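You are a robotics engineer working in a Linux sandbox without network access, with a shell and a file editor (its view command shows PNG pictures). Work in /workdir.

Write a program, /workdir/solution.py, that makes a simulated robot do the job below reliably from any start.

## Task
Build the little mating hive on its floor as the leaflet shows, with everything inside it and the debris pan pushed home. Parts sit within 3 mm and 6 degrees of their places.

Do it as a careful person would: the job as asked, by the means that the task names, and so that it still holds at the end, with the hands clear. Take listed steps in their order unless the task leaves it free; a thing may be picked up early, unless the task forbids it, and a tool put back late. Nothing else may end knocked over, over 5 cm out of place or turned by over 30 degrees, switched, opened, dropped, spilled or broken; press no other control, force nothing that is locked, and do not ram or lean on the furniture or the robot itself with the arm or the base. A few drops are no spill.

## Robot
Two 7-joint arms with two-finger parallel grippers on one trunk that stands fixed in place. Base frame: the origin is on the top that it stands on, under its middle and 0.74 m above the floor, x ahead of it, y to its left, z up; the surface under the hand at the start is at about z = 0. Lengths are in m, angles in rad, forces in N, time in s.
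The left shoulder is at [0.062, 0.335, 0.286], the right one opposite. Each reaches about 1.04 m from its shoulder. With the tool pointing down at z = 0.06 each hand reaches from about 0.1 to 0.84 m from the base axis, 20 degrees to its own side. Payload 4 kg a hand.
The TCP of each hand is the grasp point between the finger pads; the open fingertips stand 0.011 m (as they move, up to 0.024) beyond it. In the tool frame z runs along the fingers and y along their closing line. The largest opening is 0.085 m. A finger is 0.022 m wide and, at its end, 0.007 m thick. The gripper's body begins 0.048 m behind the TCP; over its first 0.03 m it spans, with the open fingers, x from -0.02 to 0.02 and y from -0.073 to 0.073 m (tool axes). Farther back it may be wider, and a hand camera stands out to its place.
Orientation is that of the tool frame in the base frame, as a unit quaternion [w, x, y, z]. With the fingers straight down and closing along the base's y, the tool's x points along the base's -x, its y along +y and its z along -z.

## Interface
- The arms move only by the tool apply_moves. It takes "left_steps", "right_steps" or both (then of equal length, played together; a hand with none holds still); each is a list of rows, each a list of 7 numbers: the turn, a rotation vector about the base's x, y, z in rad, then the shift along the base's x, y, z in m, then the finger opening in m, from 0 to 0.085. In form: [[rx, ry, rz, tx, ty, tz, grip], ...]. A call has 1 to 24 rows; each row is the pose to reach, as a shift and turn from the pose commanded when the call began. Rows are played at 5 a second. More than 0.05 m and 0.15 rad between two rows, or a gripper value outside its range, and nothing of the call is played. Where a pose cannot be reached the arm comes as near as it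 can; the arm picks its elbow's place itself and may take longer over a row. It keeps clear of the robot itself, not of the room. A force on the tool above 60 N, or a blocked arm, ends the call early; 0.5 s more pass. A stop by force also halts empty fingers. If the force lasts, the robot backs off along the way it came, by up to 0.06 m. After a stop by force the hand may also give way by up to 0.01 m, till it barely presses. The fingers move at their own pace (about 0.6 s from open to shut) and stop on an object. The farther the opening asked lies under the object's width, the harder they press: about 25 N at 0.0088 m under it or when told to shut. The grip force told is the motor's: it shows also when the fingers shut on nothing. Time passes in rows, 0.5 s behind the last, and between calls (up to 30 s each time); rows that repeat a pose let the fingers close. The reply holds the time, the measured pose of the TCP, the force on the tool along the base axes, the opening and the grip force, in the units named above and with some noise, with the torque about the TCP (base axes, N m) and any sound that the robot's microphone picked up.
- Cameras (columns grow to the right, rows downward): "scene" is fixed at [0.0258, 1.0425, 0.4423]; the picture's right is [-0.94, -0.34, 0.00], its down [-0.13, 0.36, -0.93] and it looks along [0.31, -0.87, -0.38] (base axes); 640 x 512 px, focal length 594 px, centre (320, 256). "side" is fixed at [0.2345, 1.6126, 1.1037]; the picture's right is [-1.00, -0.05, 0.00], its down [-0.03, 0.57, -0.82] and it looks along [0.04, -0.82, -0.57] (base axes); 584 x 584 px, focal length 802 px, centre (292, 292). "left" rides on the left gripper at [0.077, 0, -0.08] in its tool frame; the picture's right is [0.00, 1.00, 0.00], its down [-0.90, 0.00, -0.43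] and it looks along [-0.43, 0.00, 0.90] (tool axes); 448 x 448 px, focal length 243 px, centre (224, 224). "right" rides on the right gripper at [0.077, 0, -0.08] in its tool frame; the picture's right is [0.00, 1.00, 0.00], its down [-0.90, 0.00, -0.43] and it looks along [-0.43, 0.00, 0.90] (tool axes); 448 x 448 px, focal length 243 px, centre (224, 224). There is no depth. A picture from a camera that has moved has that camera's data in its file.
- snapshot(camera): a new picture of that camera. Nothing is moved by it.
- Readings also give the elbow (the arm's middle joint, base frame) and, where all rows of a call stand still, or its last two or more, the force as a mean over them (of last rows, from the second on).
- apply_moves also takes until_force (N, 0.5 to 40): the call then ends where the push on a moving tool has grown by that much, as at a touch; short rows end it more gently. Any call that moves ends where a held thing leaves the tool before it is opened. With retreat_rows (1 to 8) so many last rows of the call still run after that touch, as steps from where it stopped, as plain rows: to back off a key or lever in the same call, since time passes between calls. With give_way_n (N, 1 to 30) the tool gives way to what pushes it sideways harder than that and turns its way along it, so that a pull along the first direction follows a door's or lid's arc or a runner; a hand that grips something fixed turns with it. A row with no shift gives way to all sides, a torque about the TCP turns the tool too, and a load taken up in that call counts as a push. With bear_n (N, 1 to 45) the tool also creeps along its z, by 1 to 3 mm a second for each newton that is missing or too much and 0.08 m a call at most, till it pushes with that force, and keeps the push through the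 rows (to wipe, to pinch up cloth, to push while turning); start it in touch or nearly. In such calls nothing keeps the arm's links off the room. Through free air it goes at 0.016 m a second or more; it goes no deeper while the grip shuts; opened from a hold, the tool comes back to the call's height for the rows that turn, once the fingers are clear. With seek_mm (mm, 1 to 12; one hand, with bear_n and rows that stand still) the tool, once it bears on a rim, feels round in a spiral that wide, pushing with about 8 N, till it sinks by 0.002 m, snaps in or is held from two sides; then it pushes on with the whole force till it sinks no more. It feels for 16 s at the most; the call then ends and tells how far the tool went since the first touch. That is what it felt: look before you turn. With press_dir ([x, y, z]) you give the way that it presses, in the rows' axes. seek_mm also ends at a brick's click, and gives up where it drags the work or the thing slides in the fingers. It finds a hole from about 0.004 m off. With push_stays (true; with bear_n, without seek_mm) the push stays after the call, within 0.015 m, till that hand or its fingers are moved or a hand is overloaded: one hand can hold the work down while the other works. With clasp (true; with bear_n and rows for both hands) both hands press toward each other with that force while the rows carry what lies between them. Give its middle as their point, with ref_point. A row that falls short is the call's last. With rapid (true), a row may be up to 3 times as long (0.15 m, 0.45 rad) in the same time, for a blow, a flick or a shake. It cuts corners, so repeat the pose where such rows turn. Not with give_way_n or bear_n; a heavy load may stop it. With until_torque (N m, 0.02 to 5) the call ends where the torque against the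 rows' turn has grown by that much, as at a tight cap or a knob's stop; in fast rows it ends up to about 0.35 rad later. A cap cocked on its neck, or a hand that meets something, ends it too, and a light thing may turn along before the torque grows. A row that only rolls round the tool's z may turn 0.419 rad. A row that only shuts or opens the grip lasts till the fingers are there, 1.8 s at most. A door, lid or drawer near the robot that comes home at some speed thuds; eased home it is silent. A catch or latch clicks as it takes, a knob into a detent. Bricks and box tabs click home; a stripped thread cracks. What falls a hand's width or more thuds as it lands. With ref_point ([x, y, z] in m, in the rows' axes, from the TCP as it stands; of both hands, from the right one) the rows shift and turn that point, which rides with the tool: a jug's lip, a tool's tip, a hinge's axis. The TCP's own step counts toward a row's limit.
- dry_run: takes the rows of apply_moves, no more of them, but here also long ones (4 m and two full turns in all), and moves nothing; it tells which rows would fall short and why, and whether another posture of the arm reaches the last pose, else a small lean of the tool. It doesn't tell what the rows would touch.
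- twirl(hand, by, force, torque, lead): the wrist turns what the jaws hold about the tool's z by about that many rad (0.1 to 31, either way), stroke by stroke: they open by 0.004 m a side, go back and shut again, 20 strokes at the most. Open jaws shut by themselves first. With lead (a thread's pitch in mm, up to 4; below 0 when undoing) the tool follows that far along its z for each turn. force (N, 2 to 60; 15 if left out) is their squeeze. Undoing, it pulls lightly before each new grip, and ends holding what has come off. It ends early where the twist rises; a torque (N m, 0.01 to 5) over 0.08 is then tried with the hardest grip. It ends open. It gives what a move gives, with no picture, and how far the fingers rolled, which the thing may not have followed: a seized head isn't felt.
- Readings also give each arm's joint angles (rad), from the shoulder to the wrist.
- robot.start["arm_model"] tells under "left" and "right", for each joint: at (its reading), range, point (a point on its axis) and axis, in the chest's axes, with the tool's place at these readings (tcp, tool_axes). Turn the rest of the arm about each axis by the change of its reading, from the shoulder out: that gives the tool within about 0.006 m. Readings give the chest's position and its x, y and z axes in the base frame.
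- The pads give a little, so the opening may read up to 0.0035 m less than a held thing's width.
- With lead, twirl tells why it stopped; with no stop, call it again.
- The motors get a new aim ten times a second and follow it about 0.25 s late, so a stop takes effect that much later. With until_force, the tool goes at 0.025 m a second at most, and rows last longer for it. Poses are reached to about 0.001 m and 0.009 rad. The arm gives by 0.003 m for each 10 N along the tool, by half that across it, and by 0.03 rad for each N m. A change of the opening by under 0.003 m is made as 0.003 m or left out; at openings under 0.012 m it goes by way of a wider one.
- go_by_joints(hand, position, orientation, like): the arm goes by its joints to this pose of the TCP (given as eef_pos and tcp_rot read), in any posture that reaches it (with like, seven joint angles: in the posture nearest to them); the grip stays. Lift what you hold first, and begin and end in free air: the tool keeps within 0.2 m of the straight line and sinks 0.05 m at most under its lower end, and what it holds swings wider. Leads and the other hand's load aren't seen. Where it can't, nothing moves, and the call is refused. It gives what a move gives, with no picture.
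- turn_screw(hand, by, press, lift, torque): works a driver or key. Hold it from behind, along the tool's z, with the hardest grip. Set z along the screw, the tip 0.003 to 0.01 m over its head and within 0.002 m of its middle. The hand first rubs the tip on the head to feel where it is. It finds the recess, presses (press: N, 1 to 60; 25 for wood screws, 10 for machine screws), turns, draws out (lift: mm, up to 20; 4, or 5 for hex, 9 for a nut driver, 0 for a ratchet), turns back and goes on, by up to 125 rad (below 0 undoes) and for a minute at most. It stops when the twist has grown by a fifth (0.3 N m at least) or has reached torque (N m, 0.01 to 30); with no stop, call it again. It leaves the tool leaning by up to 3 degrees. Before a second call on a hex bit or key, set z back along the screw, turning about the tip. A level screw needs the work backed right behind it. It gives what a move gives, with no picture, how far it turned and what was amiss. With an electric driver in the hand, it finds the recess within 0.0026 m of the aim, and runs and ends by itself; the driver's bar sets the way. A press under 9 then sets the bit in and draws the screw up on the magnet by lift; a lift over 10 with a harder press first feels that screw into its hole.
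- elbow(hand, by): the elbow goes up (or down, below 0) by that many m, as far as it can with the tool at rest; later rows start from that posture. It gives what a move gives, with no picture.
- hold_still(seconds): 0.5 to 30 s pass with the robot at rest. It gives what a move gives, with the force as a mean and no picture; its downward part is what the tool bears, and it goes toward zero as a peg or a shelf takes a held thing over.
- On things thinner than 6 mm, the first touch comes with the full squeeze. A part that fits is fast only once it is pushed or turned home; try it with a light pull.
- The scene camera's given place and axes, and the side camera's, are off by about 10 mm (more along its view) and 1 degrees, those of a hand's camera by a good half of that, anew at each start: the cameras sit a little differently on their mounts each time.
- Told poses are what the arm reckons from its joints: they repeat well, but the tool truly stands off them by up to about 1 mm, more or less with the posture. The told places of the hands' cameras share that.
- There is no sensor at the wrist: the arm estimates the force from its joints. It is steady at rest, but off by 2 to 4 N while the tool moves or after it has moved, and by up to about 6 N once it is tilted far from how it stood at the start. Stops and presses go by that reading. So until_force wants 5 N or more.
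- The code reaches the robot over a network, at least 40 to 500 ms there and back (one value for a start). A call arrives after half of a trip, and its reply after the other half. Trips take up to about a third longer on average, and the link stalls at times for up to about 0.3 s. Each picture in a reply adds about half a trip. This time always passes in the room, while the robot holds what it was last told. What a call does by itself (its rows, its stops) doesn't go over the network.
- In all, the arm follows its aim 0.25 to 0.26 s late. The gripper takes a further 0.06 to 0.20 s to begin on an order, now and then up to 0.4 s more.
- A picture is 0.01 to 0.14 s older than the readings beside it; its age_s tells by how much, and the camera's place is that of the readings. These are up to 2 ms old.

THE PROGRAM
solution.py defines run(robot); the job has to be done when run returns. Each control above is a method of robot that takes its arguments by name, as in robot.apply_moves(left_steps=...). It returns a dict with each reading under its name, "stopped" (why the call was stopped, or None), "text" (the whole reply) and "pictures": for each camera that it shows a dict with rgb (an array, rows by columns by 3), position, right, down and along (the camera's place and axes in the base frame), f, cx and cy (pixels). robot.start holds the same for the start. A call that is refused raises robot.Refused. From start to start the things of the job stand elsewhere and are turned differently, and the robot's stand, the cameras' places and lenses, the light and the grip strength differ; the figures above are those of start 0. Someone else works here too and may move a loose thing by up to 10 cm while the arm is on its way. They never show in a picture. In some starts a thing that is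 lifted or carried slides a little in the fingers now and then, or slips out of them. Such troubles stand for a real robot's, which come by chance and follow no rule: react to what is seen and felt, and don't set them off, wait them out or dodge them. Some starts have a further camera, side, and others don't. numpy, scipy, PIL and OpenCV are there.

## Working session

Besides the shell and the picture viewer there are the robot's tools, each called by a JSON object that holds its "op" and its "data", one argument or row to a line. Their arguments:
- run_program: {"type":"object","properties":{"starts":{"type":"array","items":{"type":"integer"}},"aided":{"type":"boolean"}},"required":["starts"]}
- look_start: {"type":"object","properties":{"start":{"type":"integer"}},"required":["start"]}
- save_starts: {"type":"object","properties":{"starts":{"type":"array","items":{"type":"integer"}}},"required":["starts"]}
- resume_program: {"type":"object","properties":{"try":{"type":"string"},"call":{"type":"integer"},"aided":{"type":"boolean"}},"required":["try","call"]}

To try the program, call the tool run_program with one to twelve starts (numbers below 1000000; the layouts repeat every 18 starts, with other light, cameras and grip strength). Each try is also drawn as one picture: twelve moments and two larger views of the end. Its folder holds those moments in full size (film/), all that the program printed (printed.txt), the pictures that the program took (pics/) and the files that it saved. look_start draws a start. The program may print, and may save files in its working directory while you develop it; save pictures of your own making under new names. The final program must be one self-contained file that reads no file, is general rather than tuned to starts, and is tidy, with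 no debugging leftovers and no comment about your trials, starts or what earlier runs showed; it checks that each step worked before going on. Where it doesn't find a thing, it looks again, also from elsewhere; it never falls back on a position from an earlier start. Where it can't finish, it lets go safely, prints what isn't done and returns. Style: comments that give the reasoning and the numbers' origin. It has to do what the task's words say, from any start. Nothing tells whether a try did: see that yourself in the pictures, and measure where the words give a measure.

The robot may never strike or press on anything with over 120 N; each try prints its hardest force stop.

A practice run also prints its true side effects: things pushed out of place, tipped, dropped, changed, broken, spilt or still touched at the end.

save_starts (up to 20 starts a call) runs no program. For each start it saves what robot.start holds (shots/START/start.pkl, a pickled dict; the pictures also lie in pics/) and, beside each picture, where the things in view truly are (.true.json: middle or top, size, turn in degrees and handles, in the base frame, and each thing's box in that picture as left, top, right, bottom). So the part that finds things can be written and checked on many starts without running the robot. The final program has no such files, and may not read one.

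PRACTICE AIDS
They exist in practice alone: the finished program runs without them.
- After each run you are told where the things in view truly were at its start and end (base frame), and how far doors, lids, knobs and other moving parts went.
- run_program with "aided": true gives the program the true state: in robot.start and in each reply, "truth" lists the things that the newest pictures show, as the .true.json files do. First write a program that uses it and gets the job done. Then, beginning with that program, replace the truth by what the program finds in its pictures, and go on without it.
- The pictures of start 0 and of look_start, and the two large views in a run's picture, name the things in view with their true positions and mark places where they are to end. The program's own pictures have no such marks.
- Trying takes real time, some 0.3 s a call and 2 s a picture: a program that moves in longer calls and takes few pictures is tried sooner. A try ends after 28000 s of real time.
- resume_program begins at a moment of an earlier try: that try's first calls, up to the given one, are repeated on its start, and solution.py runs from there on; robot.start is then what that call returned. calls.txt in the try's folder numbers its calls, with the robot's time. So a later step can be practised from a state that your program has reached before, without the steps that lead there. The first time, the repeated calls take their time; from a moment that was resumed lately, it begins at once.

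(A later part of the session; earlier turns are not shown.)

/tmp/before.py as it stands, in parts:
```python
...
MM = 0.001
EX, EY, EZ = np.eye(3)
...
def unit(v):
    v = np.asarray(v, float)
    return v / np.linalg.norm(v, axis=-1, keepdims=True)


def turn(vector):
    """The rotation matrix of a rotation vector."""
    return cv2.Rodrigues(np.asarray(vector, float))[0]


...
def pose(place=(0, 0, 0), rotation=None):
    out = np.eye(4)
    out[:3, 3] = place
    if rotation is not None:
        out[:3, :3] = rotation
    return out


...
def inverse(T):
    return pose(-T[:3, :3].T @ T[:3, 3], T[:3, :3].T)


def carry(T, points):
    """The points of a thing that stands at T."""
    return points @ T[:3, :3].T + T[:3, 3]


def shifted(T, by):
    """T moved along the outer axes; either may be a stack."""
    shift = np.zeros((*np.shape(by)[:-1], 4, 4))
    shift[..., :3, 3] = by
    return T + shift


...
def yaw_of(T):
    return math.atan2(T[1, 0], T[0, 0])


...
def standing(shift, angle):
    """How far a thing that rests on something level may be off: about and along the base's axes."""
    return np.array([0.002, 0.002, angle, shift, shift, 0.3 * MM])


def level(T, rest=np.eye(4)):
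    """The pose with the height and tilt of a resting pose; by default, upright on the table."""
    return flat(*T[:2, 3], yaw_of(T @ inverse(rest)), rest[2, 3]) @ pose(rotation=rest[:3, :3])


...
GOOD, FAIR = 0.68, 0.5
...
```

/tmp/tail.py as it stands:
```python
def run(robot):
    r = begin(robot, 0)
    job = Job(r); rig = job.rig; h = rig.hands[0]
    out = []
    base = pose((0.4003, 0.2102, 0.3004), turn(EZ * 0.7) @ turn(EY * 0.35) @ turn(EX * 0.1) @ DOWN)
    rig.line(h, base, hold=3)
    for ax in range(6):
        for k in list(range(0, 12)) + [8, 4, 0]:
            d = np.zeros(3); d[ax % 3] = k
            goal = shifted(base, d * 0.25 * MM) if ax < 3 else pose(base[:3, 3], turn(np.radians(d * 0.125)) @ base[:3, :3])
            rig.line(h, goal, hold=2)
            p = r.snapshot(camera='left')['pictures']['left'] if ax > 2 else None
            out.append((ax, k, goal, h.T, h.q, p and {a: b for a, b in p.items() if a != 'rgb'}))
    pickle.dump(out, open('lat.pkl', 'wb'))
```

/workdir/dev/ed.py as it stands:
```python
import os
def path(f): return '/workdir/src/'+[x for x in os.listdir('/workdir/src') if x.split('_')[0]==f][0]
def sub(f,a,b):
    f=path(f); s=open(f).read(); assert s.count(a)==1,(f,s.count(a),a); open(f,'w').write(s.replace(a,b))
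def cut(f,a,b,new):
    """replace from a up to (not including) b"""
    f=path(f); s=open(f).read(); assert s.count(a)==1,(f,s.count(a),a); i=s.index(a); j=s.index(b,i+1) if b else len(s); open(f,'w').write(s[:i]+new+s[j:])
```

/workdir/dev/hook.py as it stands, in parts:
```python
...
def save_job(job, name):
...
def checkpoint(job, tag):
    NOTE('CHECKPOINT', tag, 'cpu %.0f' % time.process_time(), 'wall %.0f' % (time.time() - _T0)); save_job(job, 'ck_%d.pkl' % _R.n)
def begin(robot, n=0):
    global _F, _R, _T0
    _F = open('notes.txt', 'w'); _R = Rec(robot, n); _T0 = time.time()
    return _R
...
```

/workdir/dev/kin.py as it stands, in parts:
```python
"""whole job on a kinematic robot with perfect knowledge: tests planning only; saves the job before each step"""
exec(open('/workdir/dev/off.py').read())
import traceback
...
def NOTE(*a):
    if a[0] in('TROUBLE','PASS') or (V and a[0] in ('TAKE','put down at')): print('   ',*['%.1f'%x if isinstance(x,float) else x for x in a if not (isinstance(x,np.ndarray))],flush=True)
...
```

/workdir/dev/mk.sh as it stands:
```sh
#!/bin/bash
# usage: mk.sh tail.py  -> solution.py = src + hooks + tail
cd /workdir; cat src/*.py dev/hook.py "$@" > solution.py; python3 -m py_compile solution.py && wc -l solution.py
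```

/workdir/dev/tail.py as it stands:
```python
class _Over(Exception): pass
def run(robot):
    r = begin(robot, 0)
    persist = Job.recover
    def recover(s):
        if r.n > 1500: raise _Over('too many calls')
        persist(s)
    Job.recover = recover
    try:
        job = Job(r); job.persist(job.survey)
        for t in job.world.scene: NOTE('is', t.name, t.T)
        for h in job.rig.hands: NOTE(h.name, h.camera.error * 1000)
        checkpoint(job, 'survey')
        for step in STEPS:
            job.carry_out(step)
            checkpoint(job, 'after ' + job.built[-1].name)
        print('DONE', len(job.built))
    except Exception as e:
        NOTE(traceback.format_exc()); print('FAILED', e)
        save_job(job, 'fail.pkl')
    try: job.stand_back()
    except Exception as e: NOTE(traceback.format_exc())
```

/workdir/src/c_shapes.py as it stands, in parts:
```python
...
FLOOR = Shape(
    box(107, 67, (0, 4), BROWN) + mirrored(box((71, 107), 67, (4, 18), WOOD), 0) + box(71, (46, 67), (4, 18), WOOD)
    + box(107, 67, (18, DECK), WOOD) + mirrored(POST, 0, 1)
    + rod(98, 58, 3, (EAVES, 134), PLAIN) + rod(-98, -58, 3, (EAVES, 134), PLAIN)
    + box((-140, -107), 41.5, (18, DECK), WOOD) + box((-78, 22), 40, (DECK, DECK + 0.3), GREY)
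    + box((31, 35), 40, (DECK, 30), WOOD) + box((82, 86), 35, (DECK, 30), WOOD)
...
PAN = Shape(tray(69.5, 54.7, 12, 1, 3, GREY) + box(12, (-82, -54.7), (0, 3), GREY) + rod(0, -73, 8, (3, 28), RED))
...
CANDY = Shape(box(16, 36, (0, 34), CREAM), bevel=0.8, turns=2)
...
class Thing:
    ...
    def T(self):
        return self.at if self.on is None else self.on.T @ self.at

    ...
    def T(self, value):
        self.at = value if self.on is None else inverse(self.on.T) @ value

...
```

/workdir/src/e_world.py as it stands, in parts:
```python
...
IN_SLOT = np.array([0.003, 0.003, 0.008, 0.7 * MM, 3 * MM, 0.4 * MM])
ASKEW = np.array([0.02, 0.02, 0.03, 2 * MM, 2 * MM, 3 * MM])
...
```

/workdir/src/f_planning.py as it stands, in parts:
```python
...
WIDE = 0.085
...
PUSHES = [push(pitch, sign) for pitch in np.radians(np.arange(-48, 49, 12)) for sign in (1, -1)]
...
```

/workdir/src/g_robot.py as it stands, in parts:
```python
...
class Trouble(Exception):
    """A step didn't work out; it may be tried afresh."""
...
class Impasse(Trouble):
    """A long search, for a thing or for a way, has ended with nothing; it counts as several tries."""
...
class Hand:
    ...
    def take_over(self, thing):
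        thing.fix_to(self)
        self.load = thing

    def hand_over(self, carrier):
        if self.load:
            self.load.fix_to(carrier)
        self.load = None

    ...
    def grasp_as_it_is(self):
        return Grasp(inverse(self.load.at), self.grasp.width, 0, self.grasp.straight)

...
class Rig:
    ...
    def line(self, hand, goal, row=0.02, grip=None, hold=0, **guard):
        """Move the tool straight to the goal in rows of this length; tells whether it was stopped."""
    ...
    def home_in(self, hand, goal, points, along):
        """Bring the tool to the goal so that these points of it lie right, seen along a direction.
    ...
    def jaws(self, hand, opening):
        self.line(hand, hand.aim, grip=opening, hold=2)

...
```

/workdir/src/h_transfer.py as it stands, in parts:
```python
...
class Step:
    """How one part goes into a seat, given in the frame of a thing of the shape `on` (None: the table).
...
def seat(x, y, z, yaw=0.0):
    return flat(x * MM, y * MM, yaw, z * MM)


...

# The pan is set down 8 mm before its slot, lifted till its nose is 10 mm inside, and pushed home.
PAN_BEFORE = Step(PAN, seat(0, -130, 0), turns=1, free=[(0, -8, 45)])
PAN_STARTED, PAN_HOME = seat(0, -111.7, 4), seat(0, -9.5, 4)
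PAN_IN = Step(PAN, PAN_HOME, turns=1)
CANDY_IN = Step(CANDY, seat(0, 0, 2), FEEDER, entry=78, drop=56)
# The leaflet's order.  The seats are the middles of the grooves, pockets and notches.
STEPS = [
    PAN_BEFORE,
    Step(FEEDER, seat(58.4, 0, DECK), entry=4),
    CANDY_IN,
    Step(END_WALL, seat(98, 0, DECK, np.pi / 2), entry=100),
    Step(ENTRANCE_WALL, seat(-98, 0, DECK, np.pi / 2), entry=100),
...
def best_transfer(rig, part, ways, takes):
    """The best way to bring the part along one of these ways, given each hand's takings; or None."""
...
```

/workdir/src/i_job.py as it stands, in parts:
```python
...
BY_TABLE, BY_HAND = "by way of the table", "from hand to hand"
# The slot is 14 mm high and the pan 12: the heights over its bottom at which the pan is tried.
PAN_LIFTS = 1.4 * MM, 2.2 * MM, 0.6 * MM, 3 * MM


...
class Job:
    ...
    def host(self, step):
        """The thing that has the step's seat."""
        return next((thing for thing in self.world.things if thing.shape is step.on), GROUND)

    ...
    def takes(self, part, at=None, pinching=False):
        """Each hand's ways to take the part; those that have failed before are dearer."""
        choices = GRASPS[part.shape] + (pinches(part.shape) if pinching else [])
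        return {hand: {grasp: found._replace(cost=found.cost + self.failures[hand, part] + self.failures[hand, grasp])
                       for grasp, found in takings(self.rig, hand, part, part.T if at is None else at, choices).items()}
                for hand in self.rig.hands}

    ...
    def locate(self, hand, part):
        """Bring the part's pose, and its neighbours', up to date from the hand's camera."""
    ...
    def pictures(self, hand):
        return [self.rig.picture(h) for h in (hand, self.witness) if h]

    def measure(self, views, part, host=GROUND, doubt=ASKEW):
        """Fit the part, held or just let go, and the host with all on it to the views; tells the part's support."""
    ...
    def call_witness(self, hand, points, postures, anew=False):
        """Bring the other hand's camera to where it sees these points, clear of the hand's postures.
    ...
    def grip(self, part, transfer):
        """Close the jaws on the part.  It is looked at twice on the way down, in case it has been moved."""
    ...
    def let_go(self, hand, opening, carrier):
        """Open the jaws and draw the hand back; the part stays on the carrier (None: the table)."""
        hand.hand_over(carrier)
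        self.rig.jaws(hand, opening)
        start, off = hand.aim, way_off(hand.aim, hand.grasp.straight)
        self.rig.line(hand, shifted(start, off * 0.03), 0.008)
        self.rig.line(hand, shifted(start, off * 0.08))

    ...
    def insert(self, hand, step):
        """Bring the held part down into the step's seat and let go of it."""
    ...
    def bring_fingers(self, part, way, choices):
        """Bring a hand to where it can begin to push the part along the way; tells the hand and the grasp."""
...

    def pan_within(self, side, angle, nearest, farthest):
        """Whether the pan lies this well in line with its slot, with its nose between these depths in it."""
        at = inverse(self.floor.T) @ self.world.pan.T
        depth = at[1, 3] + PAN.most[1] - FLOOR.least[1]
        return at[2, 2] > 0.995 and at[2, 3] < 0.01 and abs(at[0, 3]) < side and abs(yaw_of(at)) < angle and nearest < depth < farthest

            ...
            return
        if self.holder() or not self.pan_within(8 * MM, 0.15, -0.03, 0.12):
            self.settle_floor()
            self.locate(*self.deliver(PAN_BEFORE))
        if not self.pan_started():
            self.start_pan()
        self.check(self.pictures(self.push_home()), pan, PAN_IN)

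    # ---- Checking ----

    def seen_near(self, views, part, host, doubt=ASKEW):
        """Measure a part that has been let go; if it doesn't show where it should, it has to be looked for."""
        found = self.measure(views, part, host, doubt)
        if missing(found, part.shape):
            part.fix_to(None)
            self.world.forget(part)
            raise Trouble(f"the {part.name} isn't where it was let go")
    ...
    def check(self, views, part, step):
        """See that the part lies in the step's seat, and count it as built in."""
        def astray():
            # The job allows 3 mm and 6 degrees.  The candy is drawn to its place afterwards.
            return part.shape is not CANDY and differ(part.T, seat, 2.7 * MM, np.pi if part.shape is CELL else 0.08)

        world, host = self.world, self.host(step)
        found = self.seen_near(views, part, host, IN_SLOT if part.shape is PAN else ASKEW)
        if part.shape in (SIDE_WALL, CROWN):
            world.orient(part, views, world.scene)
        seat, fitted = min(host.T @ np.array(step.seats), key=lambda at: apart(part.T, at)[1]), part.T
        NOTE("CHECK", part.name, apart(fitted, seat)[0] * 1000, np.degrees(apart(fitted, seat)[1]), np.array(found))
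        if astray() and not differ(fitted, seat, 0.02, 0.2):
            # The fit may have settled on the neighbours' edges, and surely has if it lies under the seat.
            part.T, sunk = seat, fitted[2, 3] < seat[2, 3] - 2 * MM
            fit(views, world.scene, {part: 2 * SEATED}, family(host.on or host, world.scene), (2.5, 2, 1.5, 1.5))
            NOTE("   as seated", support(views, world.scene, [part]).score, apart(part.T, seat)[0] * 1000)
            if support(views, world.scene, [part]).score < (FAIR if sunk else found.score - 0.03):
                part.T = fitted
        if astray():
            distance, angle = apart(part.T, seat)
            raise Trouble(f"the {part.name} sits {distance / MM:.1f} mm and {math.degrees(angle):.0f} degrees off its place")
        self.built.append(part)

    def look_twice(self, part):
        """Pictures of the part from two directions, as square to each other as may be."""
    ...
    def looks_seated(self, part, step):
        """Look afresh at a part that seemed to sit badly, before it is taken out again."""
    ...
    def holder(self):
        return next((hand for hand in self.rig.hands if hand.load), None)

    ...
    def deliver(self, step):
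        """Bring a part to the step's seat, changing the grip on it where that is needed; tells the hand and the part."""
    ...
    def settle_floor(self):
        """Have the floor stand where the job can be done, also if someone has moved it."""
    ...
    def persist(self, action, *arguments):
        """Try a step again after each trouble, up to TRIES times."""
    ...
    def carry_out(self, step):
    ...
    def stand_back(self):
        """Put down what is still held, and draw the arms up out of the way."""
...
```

```bash
cd /workdir; cat runs/02[3-8]_*/notes.txt | grep "CHECK " | python3 -c "
import sys,re,collections
d=collections.defaultdict(list)
for l in sys.stdin:
    m=re.match(r'\[\d+\] CHECK ([a-z ]+) ([\d.e+-]+) ([\d.e+-]+) \[(.*)\]',l)
    if not m: continue
    v=list(map(float,m[4].split())); d[m[1]].append((v[0],v[1],v[2],v[3],float(m[2])))
for k,v in d.items():
    v.sort(); print(k,len(v),' | '.join('%.2f e%.2f c%.2f L%d d%.1f'%x for x in v[:5]))
"
```

```text
debris pan 20 0.54 e0.58 c0.44 L532 d0.5 | 0.56 e0.59 c0.46 L528 d1.3 | 0.57 e0.65 c0.39 L410 d0.5 | 0.57 e0.57 c0.54 L542 d0.7 | 0.61 e0.62 c0.47 L410 d0.9
feeder 20 0.58 e0.58 c0.72 L1316 d2.1 | 0.65 e0.65 c0.72 L1280 d1.9 | 0.65 e0.65 c0.82 L1330 d1.2 | 0.67 e0.67 c0.63 L1314 d1.0 | 0.68 e0.68 c0.70 L1220 d2.0
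candy 20 0.34 e0.40 c0.36 L142 d1.2 | 0.41 e0.73 c0.06 L140 d1.4 | 0.49 e0.61 c0.31 L138 d2.4 | 0.52 e0.58 c0.39 L142 d2.3 | 0.57 e0.59 c0.46 L220 d2.7
end wall 21 0.71 e0.71 c0.75 L392 d1.0 | 0.74 e0.74 c0.62 L498 d4.5 | 0.77 e0.77 c0.84 L412 d1.2 | 0.77 e0.77 c0.76 L430 d1.3 | 0.80 e0.80 c0.85 L400 d0.9
entrance wall 20 0.67 e0.67 c0.98 L454 d0.5 | 0.68 e0.68 c1.00 L544 d1.4 | 0.72 e0.72 c1.00 L414 d1.6 | 0.73 e0.73 c0.99 L464 d0.0 | 0.74 e0.74 c0.98 L458 d0.7
side wall 40 0.54 e0.67 c0.32 L1028 d1.2 | 0.63 e0.73 c0.36 L1130 d0.1 | 0.64 e0.72 c0.39 L1042 d0.4 | 0.67 e0.67 c0.61 L1316 d0.5 | 0.67 e0.67 c0.79 L1082 d0.6
excluder 20 0.78 e0.78 c0.85 L720 d1.3 | 0.80 e0.80 c0.64 L588 d0.8 | 0.82 e0.82 c0.55 L634 d0.7 | 0.83 e0.83 c0.98 L674 d1.0 | 0.83 e0.83 c0.91 L728 d0.8
entrance block 22 0.00 e0.00 c0.00 L0 d0.1 | 0.00 e0.00 c0.00 L0 d0.2 | 0.00 e0.00 c0.00 L0 d1.3 | 0.28 e0.28 c0.79 L300 d1.3 | 0.48 e0.48 c0.76 L292 d0.7
frame 66 0.56 e0.56 c0.78 L786 d5.8 | 0.58 e0.58 c0.89 L950 d9.5 | 0.58 e0.58 c0.83 L616 d8.2 | 0.61 e0.61 c0.90 L1042 d12.9 | 0.63 e0.63 c0.78 L830 d12.1
crown board 19 0.73 e0.73 c0.86 L2932 d1.2 | 0.73 e0.73 c0.75 L3320 d1.1 | 0.74 e0.74 c0.65 L3428 d0.4 | 0.74 e0.74 c0.74 L3274 d1.3 | 0.75 e0.75 c0.92 L3268 d1.1
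queen cell 16 0.71 e0.79 c0.39 L316 d1.0 | 0.74 e0.74 c0.78 L410 d0.9 | 0.78 e0.78 c0.84 L410 d0.7 | 0.78 e0.78 c0.80 L408 d0.9 | 0.79 e0.79 c0.87 L370 d0.8
roof 16 0.71 e0.71 c0.88 L1852 d1.8 | 0.75 e0.75 c0.92 L1900 d0.5 | 0.75 e0.75 c0.92 L1790 d1.2 | 0.78 e0.78 c0.77 L1850 d1.6 | 0.78 e0.78 c0.96 L1586 d1.5
```

```bash
cd /workdir; cp -r src /tmp/src_029; cat > /tmp/e4.py <<'EOF'
import sys; sys.path.insert(0,'/workdir/dev')
from ed import *
sub('h', "# The pan is set down 8 mm before its slot, lifted till its nose is 10 mm inside, and pushed home.", "# The pan is set down 8 mm before its slot, lifted till its nose is 14 mm inside, and pushed home.")
sub('h', "seat(0, -111.7, 4), seat(0, -9.5, 4)", "seat(0, -107.7, 4), seat(0, -9.5, 4)")
sub('i', """# The slot is 14 mm high and the pan 12: the heights over its bottom at which the pan is tried.
PAN_LIFTS = 1.4 * MM, 2.2 * MM, 0.6 * MM, 3 * MM
""", """# The slot is 2 mm higher and 3 mm wider than the pan: how far aside and over its bottom the pan is tried.
PAN_OFFSETS = MM * np.array([(0, 0, 1.4), (-0.6, 0, 2.2), (0.6, 0, 0.6), (0.6, 0, 1.8), (-0.6, 0, 1), (0, 0, 3)])
""")
cut('i', "    def pan_within(self", "    # ---- Checking ----", '''    def pan_depths(self):
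        """How far the corners of the pan's nose are inside its slot (below zero: before it)."""
        return carry(inverse(self.floor.T) @ self.world.pan.T, PAN_NOSE)[:, 1] - FLOOR.least[1]

    def pan_within(self, side, angle, nearest):
        """Whether the pan lies this well in line with its slot, with its nose at least this deep in it."""
        at, depth = inverse(self.floor.T) @ self.world.pan.T, self.pan_depths().mean()
        return at[2, 2] > 0.995 and at[2, 3] < 0.01 and abs(at[0, 3]) < side and abs(yaw_of(at)) < angle and nearest < depth < 0.12

    def pan_started(self):
        """Whether the pan is past its rounded corners, which may catch on the mouth of the slot."""
        return self.pan_within(5 * MM, 0.1, 9 * MM)

    def pan_way_out(self):
        """The shift that takes the pan's nose 8 mm clear of the slot."""
        return -max(0, self.pan_depths().max() + 8 * MM) * self.floor.T[:3, 1]

    def start_pan(self):
        """Lift the pan from before its slot and put its nose in.

        The slot leaves 1 mm of play each way, and the loose floor gives way to a miss unfelt.
        Pictures tell heights no better than that, but a lift from the table is exact.
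        """
        rig, pan, floor = self.rig, self.world.pan, self.floor
        inside = shifted(PAN_STARTED, PAN_OFFSETS[self.pan_tries % len(PAN_OFFSETS)])
        before = shifted(inside, -18 * MM * EY)
        transfer = best_transfer(rig, pan, [floor.T @ np.array([inside, before])], self.takes(pan))
        if transfer is None:
            raise Trouble("no hand can bring the debris pan into its slot")
        self.grip(pan, transfer)
        hand, self.pan_tries = transfer.hand, self.pan_tries + 1
        try:
            # A hand with a load isn't sent out of the other's way; but the pan is measured as lying on the table.
            hand.take_over(pan)
            self.call_witness(hand, carry(pan.T, PAN_NOSE), np.array([hand.q, *transfer.give.postures]))
            hand.hand_over(None)
            pan.T = level(pan.T)
            self.seen_near(self.pictures(hand), pan, floor, standing(3 * MM, 0.05))
            hand.take_over(pan)
            # The pads lay the knob flat against themselves, but leave it turned as it is.
            pan.at = pose(rotation=turn(np.cross(pan.at[:3, 2], unit(pan.at[:3, 2] * [1, 0, 1])))) @ pan.at
            hand.grasp = hand.grasp_as_it_is()
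            NOTE("pan gripped", inverse(floor.T) @ pan.T)
            rig.line(hand, shifted(hand.aim, EZ * inside[2, 3]), 2 * MM)
            rig.home_in(hand, level(floor.T) @ before @ inverse(pan.at), carry(pan.at, PAN_NOSE), floor.T[:3, 1])
            NOTE("lined up", inverse(floor.T) @ pan.T)
            rig.line(hand, shifted(hand.aim, (floor.T @ (inside - before))[:3, 3]), 2 * MM, until_force=6)
            self.measure(self.pictures(hand), pan, floor)
            if not self.pan_started():
                rig.line(hand, shifted(hand.aim, self.pan_way_out()), 4 * MM)
                rig.line(hand, shifted(hand.aim, -EZ * inside[2, 3]), 2 * MM, until_force=6)
                raise Trouble("the debris pan missed its slot")
        finally:
            self.let_go(hand, transfer.give.opening, None)
            pan.T = level(pan.T)

    def draw_out(self):
        """Draw a pan that has caught in its slot out again."""
        pan = self.world.pan
        transfer = best_transfer(self.rig, pan, [np.array([shifted(pan.T, self.pan_way_out()), pan.T])], self.takes(pan))
        if transfer is None:
            raise Impasse("no hand can draw the debris pan out of its slot")
        self.grip(pan, transfer)
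        hand = transfer.hand
        hand.take_over(pan)
        self.rig.line(hand, shifted(hand.aim, self.pan_way_out()), 3 * MM, until_force=15)
        self.let_go(hand, transfer.give.opening, None)
        pan.T = level(pan.T)
        self.seen_near(self.pictures(hand), pan, self.floor, standing(5 * MM, 0.1))

    def push_home(self):
        """Push the pan by its knob to the back of the slot, where the floor gives way by 3 mm; tells the pictures of that.

        A pan that catches takes the loose floor along unfelt.  So the first push is a
        short one, and after each the floor must still stand where it did.
        """
        def still_to_go():
            return (PAN_HOME - inverse(floor.T) @ pan.T)[1, 3]

        rig, pan, floor = self.rig, self.world.pan, self.floor
        start, expected = shifted(PAN_HOME, -EY * (still_to_go() + 3 * MM)), pan.T
        hand, grasp = self.bring_fingers(pan, floor.T @ np.array([PAN_HOME, start, shifted(start, 0.06 * EZ)]), PUSHES)
        self.seen_near(self.pictures(hand), pan, floor)
        if not self.pan_started() or math.dist(pan.T[:2, 3], expected[:2, 3]) > 4 * MM:
            raise Trouble("the debris pan isn't where it was let go")
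        for longest in [30 * MM] * int(still_to_go() > 50 * MM) + [np.inf]:
            stood, inward, stroke = floor.T, floor.T[:3, 1], min(longest, still_to_go() + 3 * MM)
            # The fingers come down 7 mm behind the knob.
            behind = floor.T @ shifted(PAN_HOME, -EY * (still_to_go() + 3 * MM)) @ grasp.tool
            rig.jaws(hand, grasp.width)
            try:
                if rig.line(hand, behind, until_force=7):
                    raise Trouble("the hand met something on its way to the debris pan")
                rig.line(hand, shifted(behind, (stroke + 7 * MM) * inward), 3 * MM, until_force=12)
                pan.T = shifted(level(pan.T), ((hand.T - behind)[:3, 3] @ inward - 7 * MM) * inward + 2 * MM * EZ)
                rig.line(hand, shifted(hand.aim, -10 * MM * inward))
            finally:
                rig.line(hand, shifted(hand.aim, 0.08 * EZ))
                rig.jaws(hand, WIDE)
            views = self.pictures(hand)
            self.measure(views, pan, floor)
            NOTE("pushed", stroke * 1000, "floor gave", (floor.T - stood)[:3, 3] @ inward * 1000, "to go", still_to_go() * 1000)
            if (floor.T - stood)[:3, 3] @ inward > 8 * MM:
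                self.draw_out()
                raise Trouble("the debris pan caught in its slot")
        if still_to_go() > 8 * MM:
            raise Trouble("the debris pan isn't home")
        pan.on, pan.at = floor, PAN_HOME
        return views

    def place_pan(self):
        pan = self.world.pan
        if pan.on is self.floor and self.looks_seated(pan, PAN_IN):
            return
        if not self.holder() and self.pan_within(0.04, 0.5, -0.04) and self.pan_depths().max() > 0 and not self.pan_started():
            self.draw_out()
        if self.holder() or not self.pan_within(8 * MM, 0.15, -0.03):
            self.settle_floor()
            self.locate(*self.deliver(PAN_BEFORE))
        if not self.pan_started():
            self.start_pan()
        self.check(self.push_home(), pan, PAN_IN)

''')
sub('h', "PAN_IN = Step(PAN, PAN_HOME, turns=1)\n", "PAN_IN = Step(PAN, PAN_HOME, turns=1)\nPAN_NOSE = PAN.most * np.array([(1, 1, 0.2), (-1, 1, 0.2)])\n")
sub('i', """        world, host = self.world, self.host(step)
        found = self.seen_near(views, part, host, IN_SLOT if part.shape is PAN else ASKEW)
""", """        world, host, doubt = self.world, self.host(step), IN_SLOT if part.shape is PAN else ASKEW
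        found = self.seen_near(views, part, host, doubt)
        if part.shape is not CANDY and (found.score < FAIR or found.length < 150):
            # The hand or the hive hides too much of it from here.
            views = self.look_twice(part) or views
            found = self.seen_near(views, part, host, doubt)
""")
EOF
python3 /tmp/e4.py; python3 dev/final.py; cat dev/kin.py | head -80
```

```text
unused: {'__init__': 2253, '_': 2110, 'entrance_wall': 1174, 'end_wall': 1174, 'excluder': 1177}
unbound: set()
3170 lines
"""whole job on a kinematic robot with perfect knowledge: tests planning only; saves the job before each step"""
exec(open('/workdir/dev/off.py').read())
import traceback
V=len(sys.argv)>2
def NOTE(*a):
    if a[0] in('TROUBLE','PASS') or (V and a[0] in ('TAKE','put down at')): print('   ',*['%.1f'%x if isinstance(x,float) else x for x in a if not (isinstance(x,np.ndarray))],flush=True)
Job.survey=lambda s:None; Job.locate=lambda s,h,p:None; Job.measure=lambda s,*a,**k:Support(1,1,1,999); Job.pictures=lambda s,h:[]
Hand.holds=lambda s:True
def kin_job(L):
    W,_=true_world(L); r=KinRobot(pickle.load(open(f'/workdir/shots/{L}/start.pkl','rb'))); job=Job(r); job.world=job.rig.world=W; job.floor=W.floor; rig=job.rig
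    for h in rig.hands:
        r.q[h.name]=h.arm.solve(pose((0.33,0.2*np.sign(h.arm.shoulder[1]),0.45),DOWN),0)[0][0]
    rig.call('hold_still',seconds=1)
    for h in rig.hands: h.aim=h.T
    return job,r
if __name__=='__main__':
  os.makedirs('/tmp/kin',exist_ok=True)
  for L in eval(sys.argv[1]):
    job,r=kin_job(L); t0=time.time(); print('==',L,flush=True)
    try:
        for k,step in enumerate(STEPS):
            job.failures.clear(); savep(job,f'/tmp/kin/{L}_{k}.pkl')
            job.persist(job.place_pan) if k==0 else job.persist(job.place,step)
        job.stand_back()
        print('   done calls',r.n,'sim %.0f cpu %.0f'%(r.t,time.time()-t0),flush=True)
    except Trouble as e: print('   GAVE UP',e,flush=True)
    except Exception: traceback.print_exc()
```

```bash
cd /workdir; for r in runs/02[3-7]_*; do grep -B2 "CHECK debris" $r/notes.txt 2>/dev/null | grep "measure debris" | tail -1 | sed -E 's/.*pan (<[^>]*>).*base (\[[^]]*\]).*/\1 \2/'; done; cat > /tmp/e5.py <<'EOF'
import sys; sys.path.insert(0,'/workdir/dev')
from ed import *
sub('i', """                pan.T = shifted(level(pan.T), ((hand.T - behind)[:3, 3] @ inward - 7 * MM) * inward + 2 * MM * EZ)
""", """                pan.T = pushed = shifted(level(pan.T), ((hand.T - behind)[:3, 3] @ inward - 7 * MM) * inward + 2 * MM * EZ)
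""")
sub('i', """            self.measure(views, pan, floor)
            NOTE("pushed", stroke * 1000, "floor gave", (floor.T - stood)[:3, 3] @ inward * 1000, "to go", still_to_go() * 1000)
""", """            self.measure(views, pan, floor)
            NOTE("pushed", stroke * 1000, "floor gave", (floor.T - stood)[:3, 3] @ inward * 1000, "to go", still_to_go() * 1000, "seen - felt", (pan.T - pushed)[:3, 3] @ inward * 1000)
            # Little of the pan shows by now, so the fingers tell best where it is.
            pan.T = pushed
""")
EOF
python3 /tmp/e5.py
```

```text
<-0.0 -10.8 3.9 yaw -0.03 tilt 0.02> [ 0.7712 -1.1989 -0.062 ]
<-0.4 -9.8 4.0 yaw 0.23 tilt 0.06> [ 2.8151  0.8028 -0.1063]
<-0.4 -8.8 4.0 yaw -0.18 tilt 0.03> [ 0.8546 -0.3389 -0.1171]
<-0.3 -10.8 3.9 yaw -0.46 tilt 0.00> [ 2.2074 -0.5246 -0.167 ]
<0.4 -9.3 4.0 yaw -0.02 tilt 0.09> [0.0364 0.9848 0.0207]
<0.1 -10.0 4.0 yaw -0.17 tilt 0.03> [ 0.1406 -1.4351  0.0776]
<0.0 -10.2 4.0 yaw 0.24 tilt 0.02> [ 0.1179 -1.598  -0.0086]
<-0.3 -10.8 3.9 yaw -0.02 tilt 0.03> [-1.153   0.516  -0.1242]
<0.5 -9.7 3.9 yaw 0.19 tilt 0.08> [-0.7883  2.5267  0.0178]
<-0.5 -10.7 4.0 yaw 0.07 tilt 0.05> [-0.8405  1.9845  0.0236]
<-0.1 -9.7 3.6 yaw -0.08 tilt 0.10> [-0.6863 -1.1822 -0.0449]
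<0.0 -10.0 3.8 yaw -0.07 tilt 0.06> [-0.8231  2.5154 -0.0233]
<0.6 -9.8 3.8 yaw 0.35 tilt 0.06> [-1.5678 -0.8063 -0.0833]
<0.4 -9.7 3.8 yaw 0.16 tilt 0.07> [-1.231   0.1055 -0.0152]
<-0.4 -10.8 3.9 yaw -0.12 tilt 0.03> [ 0.067  -2.305   0.0012]
<-0.5 -9.6 4.1 yaw -0.14 tilt 0.07> [-1.3468  0.2211  0.0203]
<0.7 -10.1 3.9 yaw 0.24 tilt 0.05> [-0.1304  1.2639 -0.0612]
<0.5 -9.8 3.8 yaw 0.25 tilt 0.07> [-1.513 -0.303 -0.034]
<0.4 -10.4 3.9 yaw 0.27 tilt 0.03> [-0.2946 -0.9843  0.0903]
<1.0 -9.5 4.0 yaw 0.34 tilt 0.09> [-1.3957 -3.1944 -0.0156]
```

{"op": "save_starts", "data": {
  "starts": [118]
}}

```text
shots/118: start.pkl, pics/000_scene.true.json, pics/000_right.true.json, pics/000_left.true.json, pics/000_side.true.json
```

```bash
cd /workdir; cat > dev/tail_catch.py <<'EOF'
def run(robot):
    r = begin(robot, 366)
    first = pickle.load(open('/workdir/shots/118/start.pkl', 'rb'))
    r.start = {**first, **{k: v for k, v in robot.start.items() if k != 'pictures'}}
    original, draw, drawn = Job.pan_started, Job.draw_out, []
    Job.pan_started = lambda s: original(s) if drawn else s.pan_within(5 * MM, .1, 1 * MM)
    def draw_out(s): drawn.append(1); NOTE('DRAW OUT', inverse(s.floor.T) @ s.world.pan.T); draw(s); NOTE('DRAWN', inverse(s.floor.T) @ s.world.pan.T)
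    Job.draw_out = draw_out
    try:
        job = Job(r); job.persist(job.survey); job.site = job.floor.T
        NOTE('pan', inverse(job.floor.T) @ job.world.pan.T, job.pan_depths() * 1000)
        checkpoint(job, 'survey')
        job.carry_out(STEPS[0])
        print('DONE', len(job.built))
    except Exception as e:
        NOTE(traceback.format_exc()); print('FAILED', e)
        save_job(job, 'fail.pkl')
    job.stand_back()
EOF
dev/mk.sh dev/tail_catch.py
```

```text
3281 solution.py
```

{"op": "resume_program", "data": {
  "try": "029_start118",
  "call": 366,
  "aided": true
}}

```text
start 118: the program ran to its end; ended at 1421 s after 228 calls; force stops 0; side effects: hive floor is still touched; picture: runs/031_start118/film.png
truly, at the start (base frame, m): hive floor middle [0.236, 0.016, 0.067], turned -141.0 degrees; debris pan middle [0.487, 0.04, 0.014], turned 3.0 degrees; notched side wall middle [0.277, 0.282, 0.058], turned -91.0 degrees; notched side wall middle [0.321, 0.281, 0.058], turned -91.0 degrees; entrance wall middle [0.189, 0.283, 0.058], turned -91.0 degrees; end wall middle [0.233, 0.282, 0.058], turned -91.0 degrees; wax frame middle [0.197, -0.307, 0.051], turned -85.0 degrees; wax frame middle [0.193, -0.261, 0.051], turned -85.0 degrees; wax frame middle [0.189, -0.215, 0.051], turned -85.0 degrees; queen excluder middle [0.201, -0.353, 0.057], turned -85.0 degrees; feeder middle [0.382, -0.182, 0.04], turned 114.0 degrees; bee candy middle [0.067, -0.564, 0.017], turned -166.0 degrees; crown board middle [0.322, 0.558, 0.011], turned -8.0 degrees; queen cell middle [0.034, 0.425, 0.022], turned 92.0 degrees; entrance block middle [0.402, 0.349, 0.012], turned -89.0 degrees; hive roof middle [0.469, -0.485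, 0.029], turned 65.0 degrees
truly, at the end (base frame, m): hive floor middle [0.164, -0.072, 0.067], turned 116.0 degrees; debris pan middle [0.176, -0.047, 0.018], turned 116.0 degrees; notched side wall middle [0.277, 0.282, 0.058], turned -91.0 degrees; notched side wall middle [0.321, 0.281, 0.058], turned -91.0 degrees; entrance wall middle [0.193, 0.285, 0.058], turned -91.0 degrees; end wall middle [0.233, 0.282, 0.058], turned -91.0 degrees; wax frame middle [0.197, -0.307, 0.051], turned -85.0 degrees; wax frame middle [0.193, -0.261, 0.051], turned -85.0 degrees; wax frame middle [0.189, -0.215, 0.051], turned -85.0 degrees; queen excluder middle [0.201, -0.353, 0.057], turned -85.0 degrees; feeder middle [0.382, -0.182, 0.04], turned 114.0 degrees; bee candy middle [0.067, -0.564, 0.017], turned -166.0 degrees; crown board middle [0.322, 0.558, 0.011], turned -8.0 degrees; queen cell middle [0.034, 0.425, 0.022], turned 92.0 degrees; entrance block middle [0.402, 0.349, 0.012], turned -89.0 degrees; hive roof middle [0.469, -0.485, 0.029], turned 65.0 degrees
Trying again: the floor isn't where it was.
Trying again: the floor isn't where it was.
Trying again: the floor isn't where it was.
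Trying again: the debris pan isn't home.
Trying again: the debris pan isn't where it was let go.
Trying again: the debris pan isn't home.
DONE 1
```

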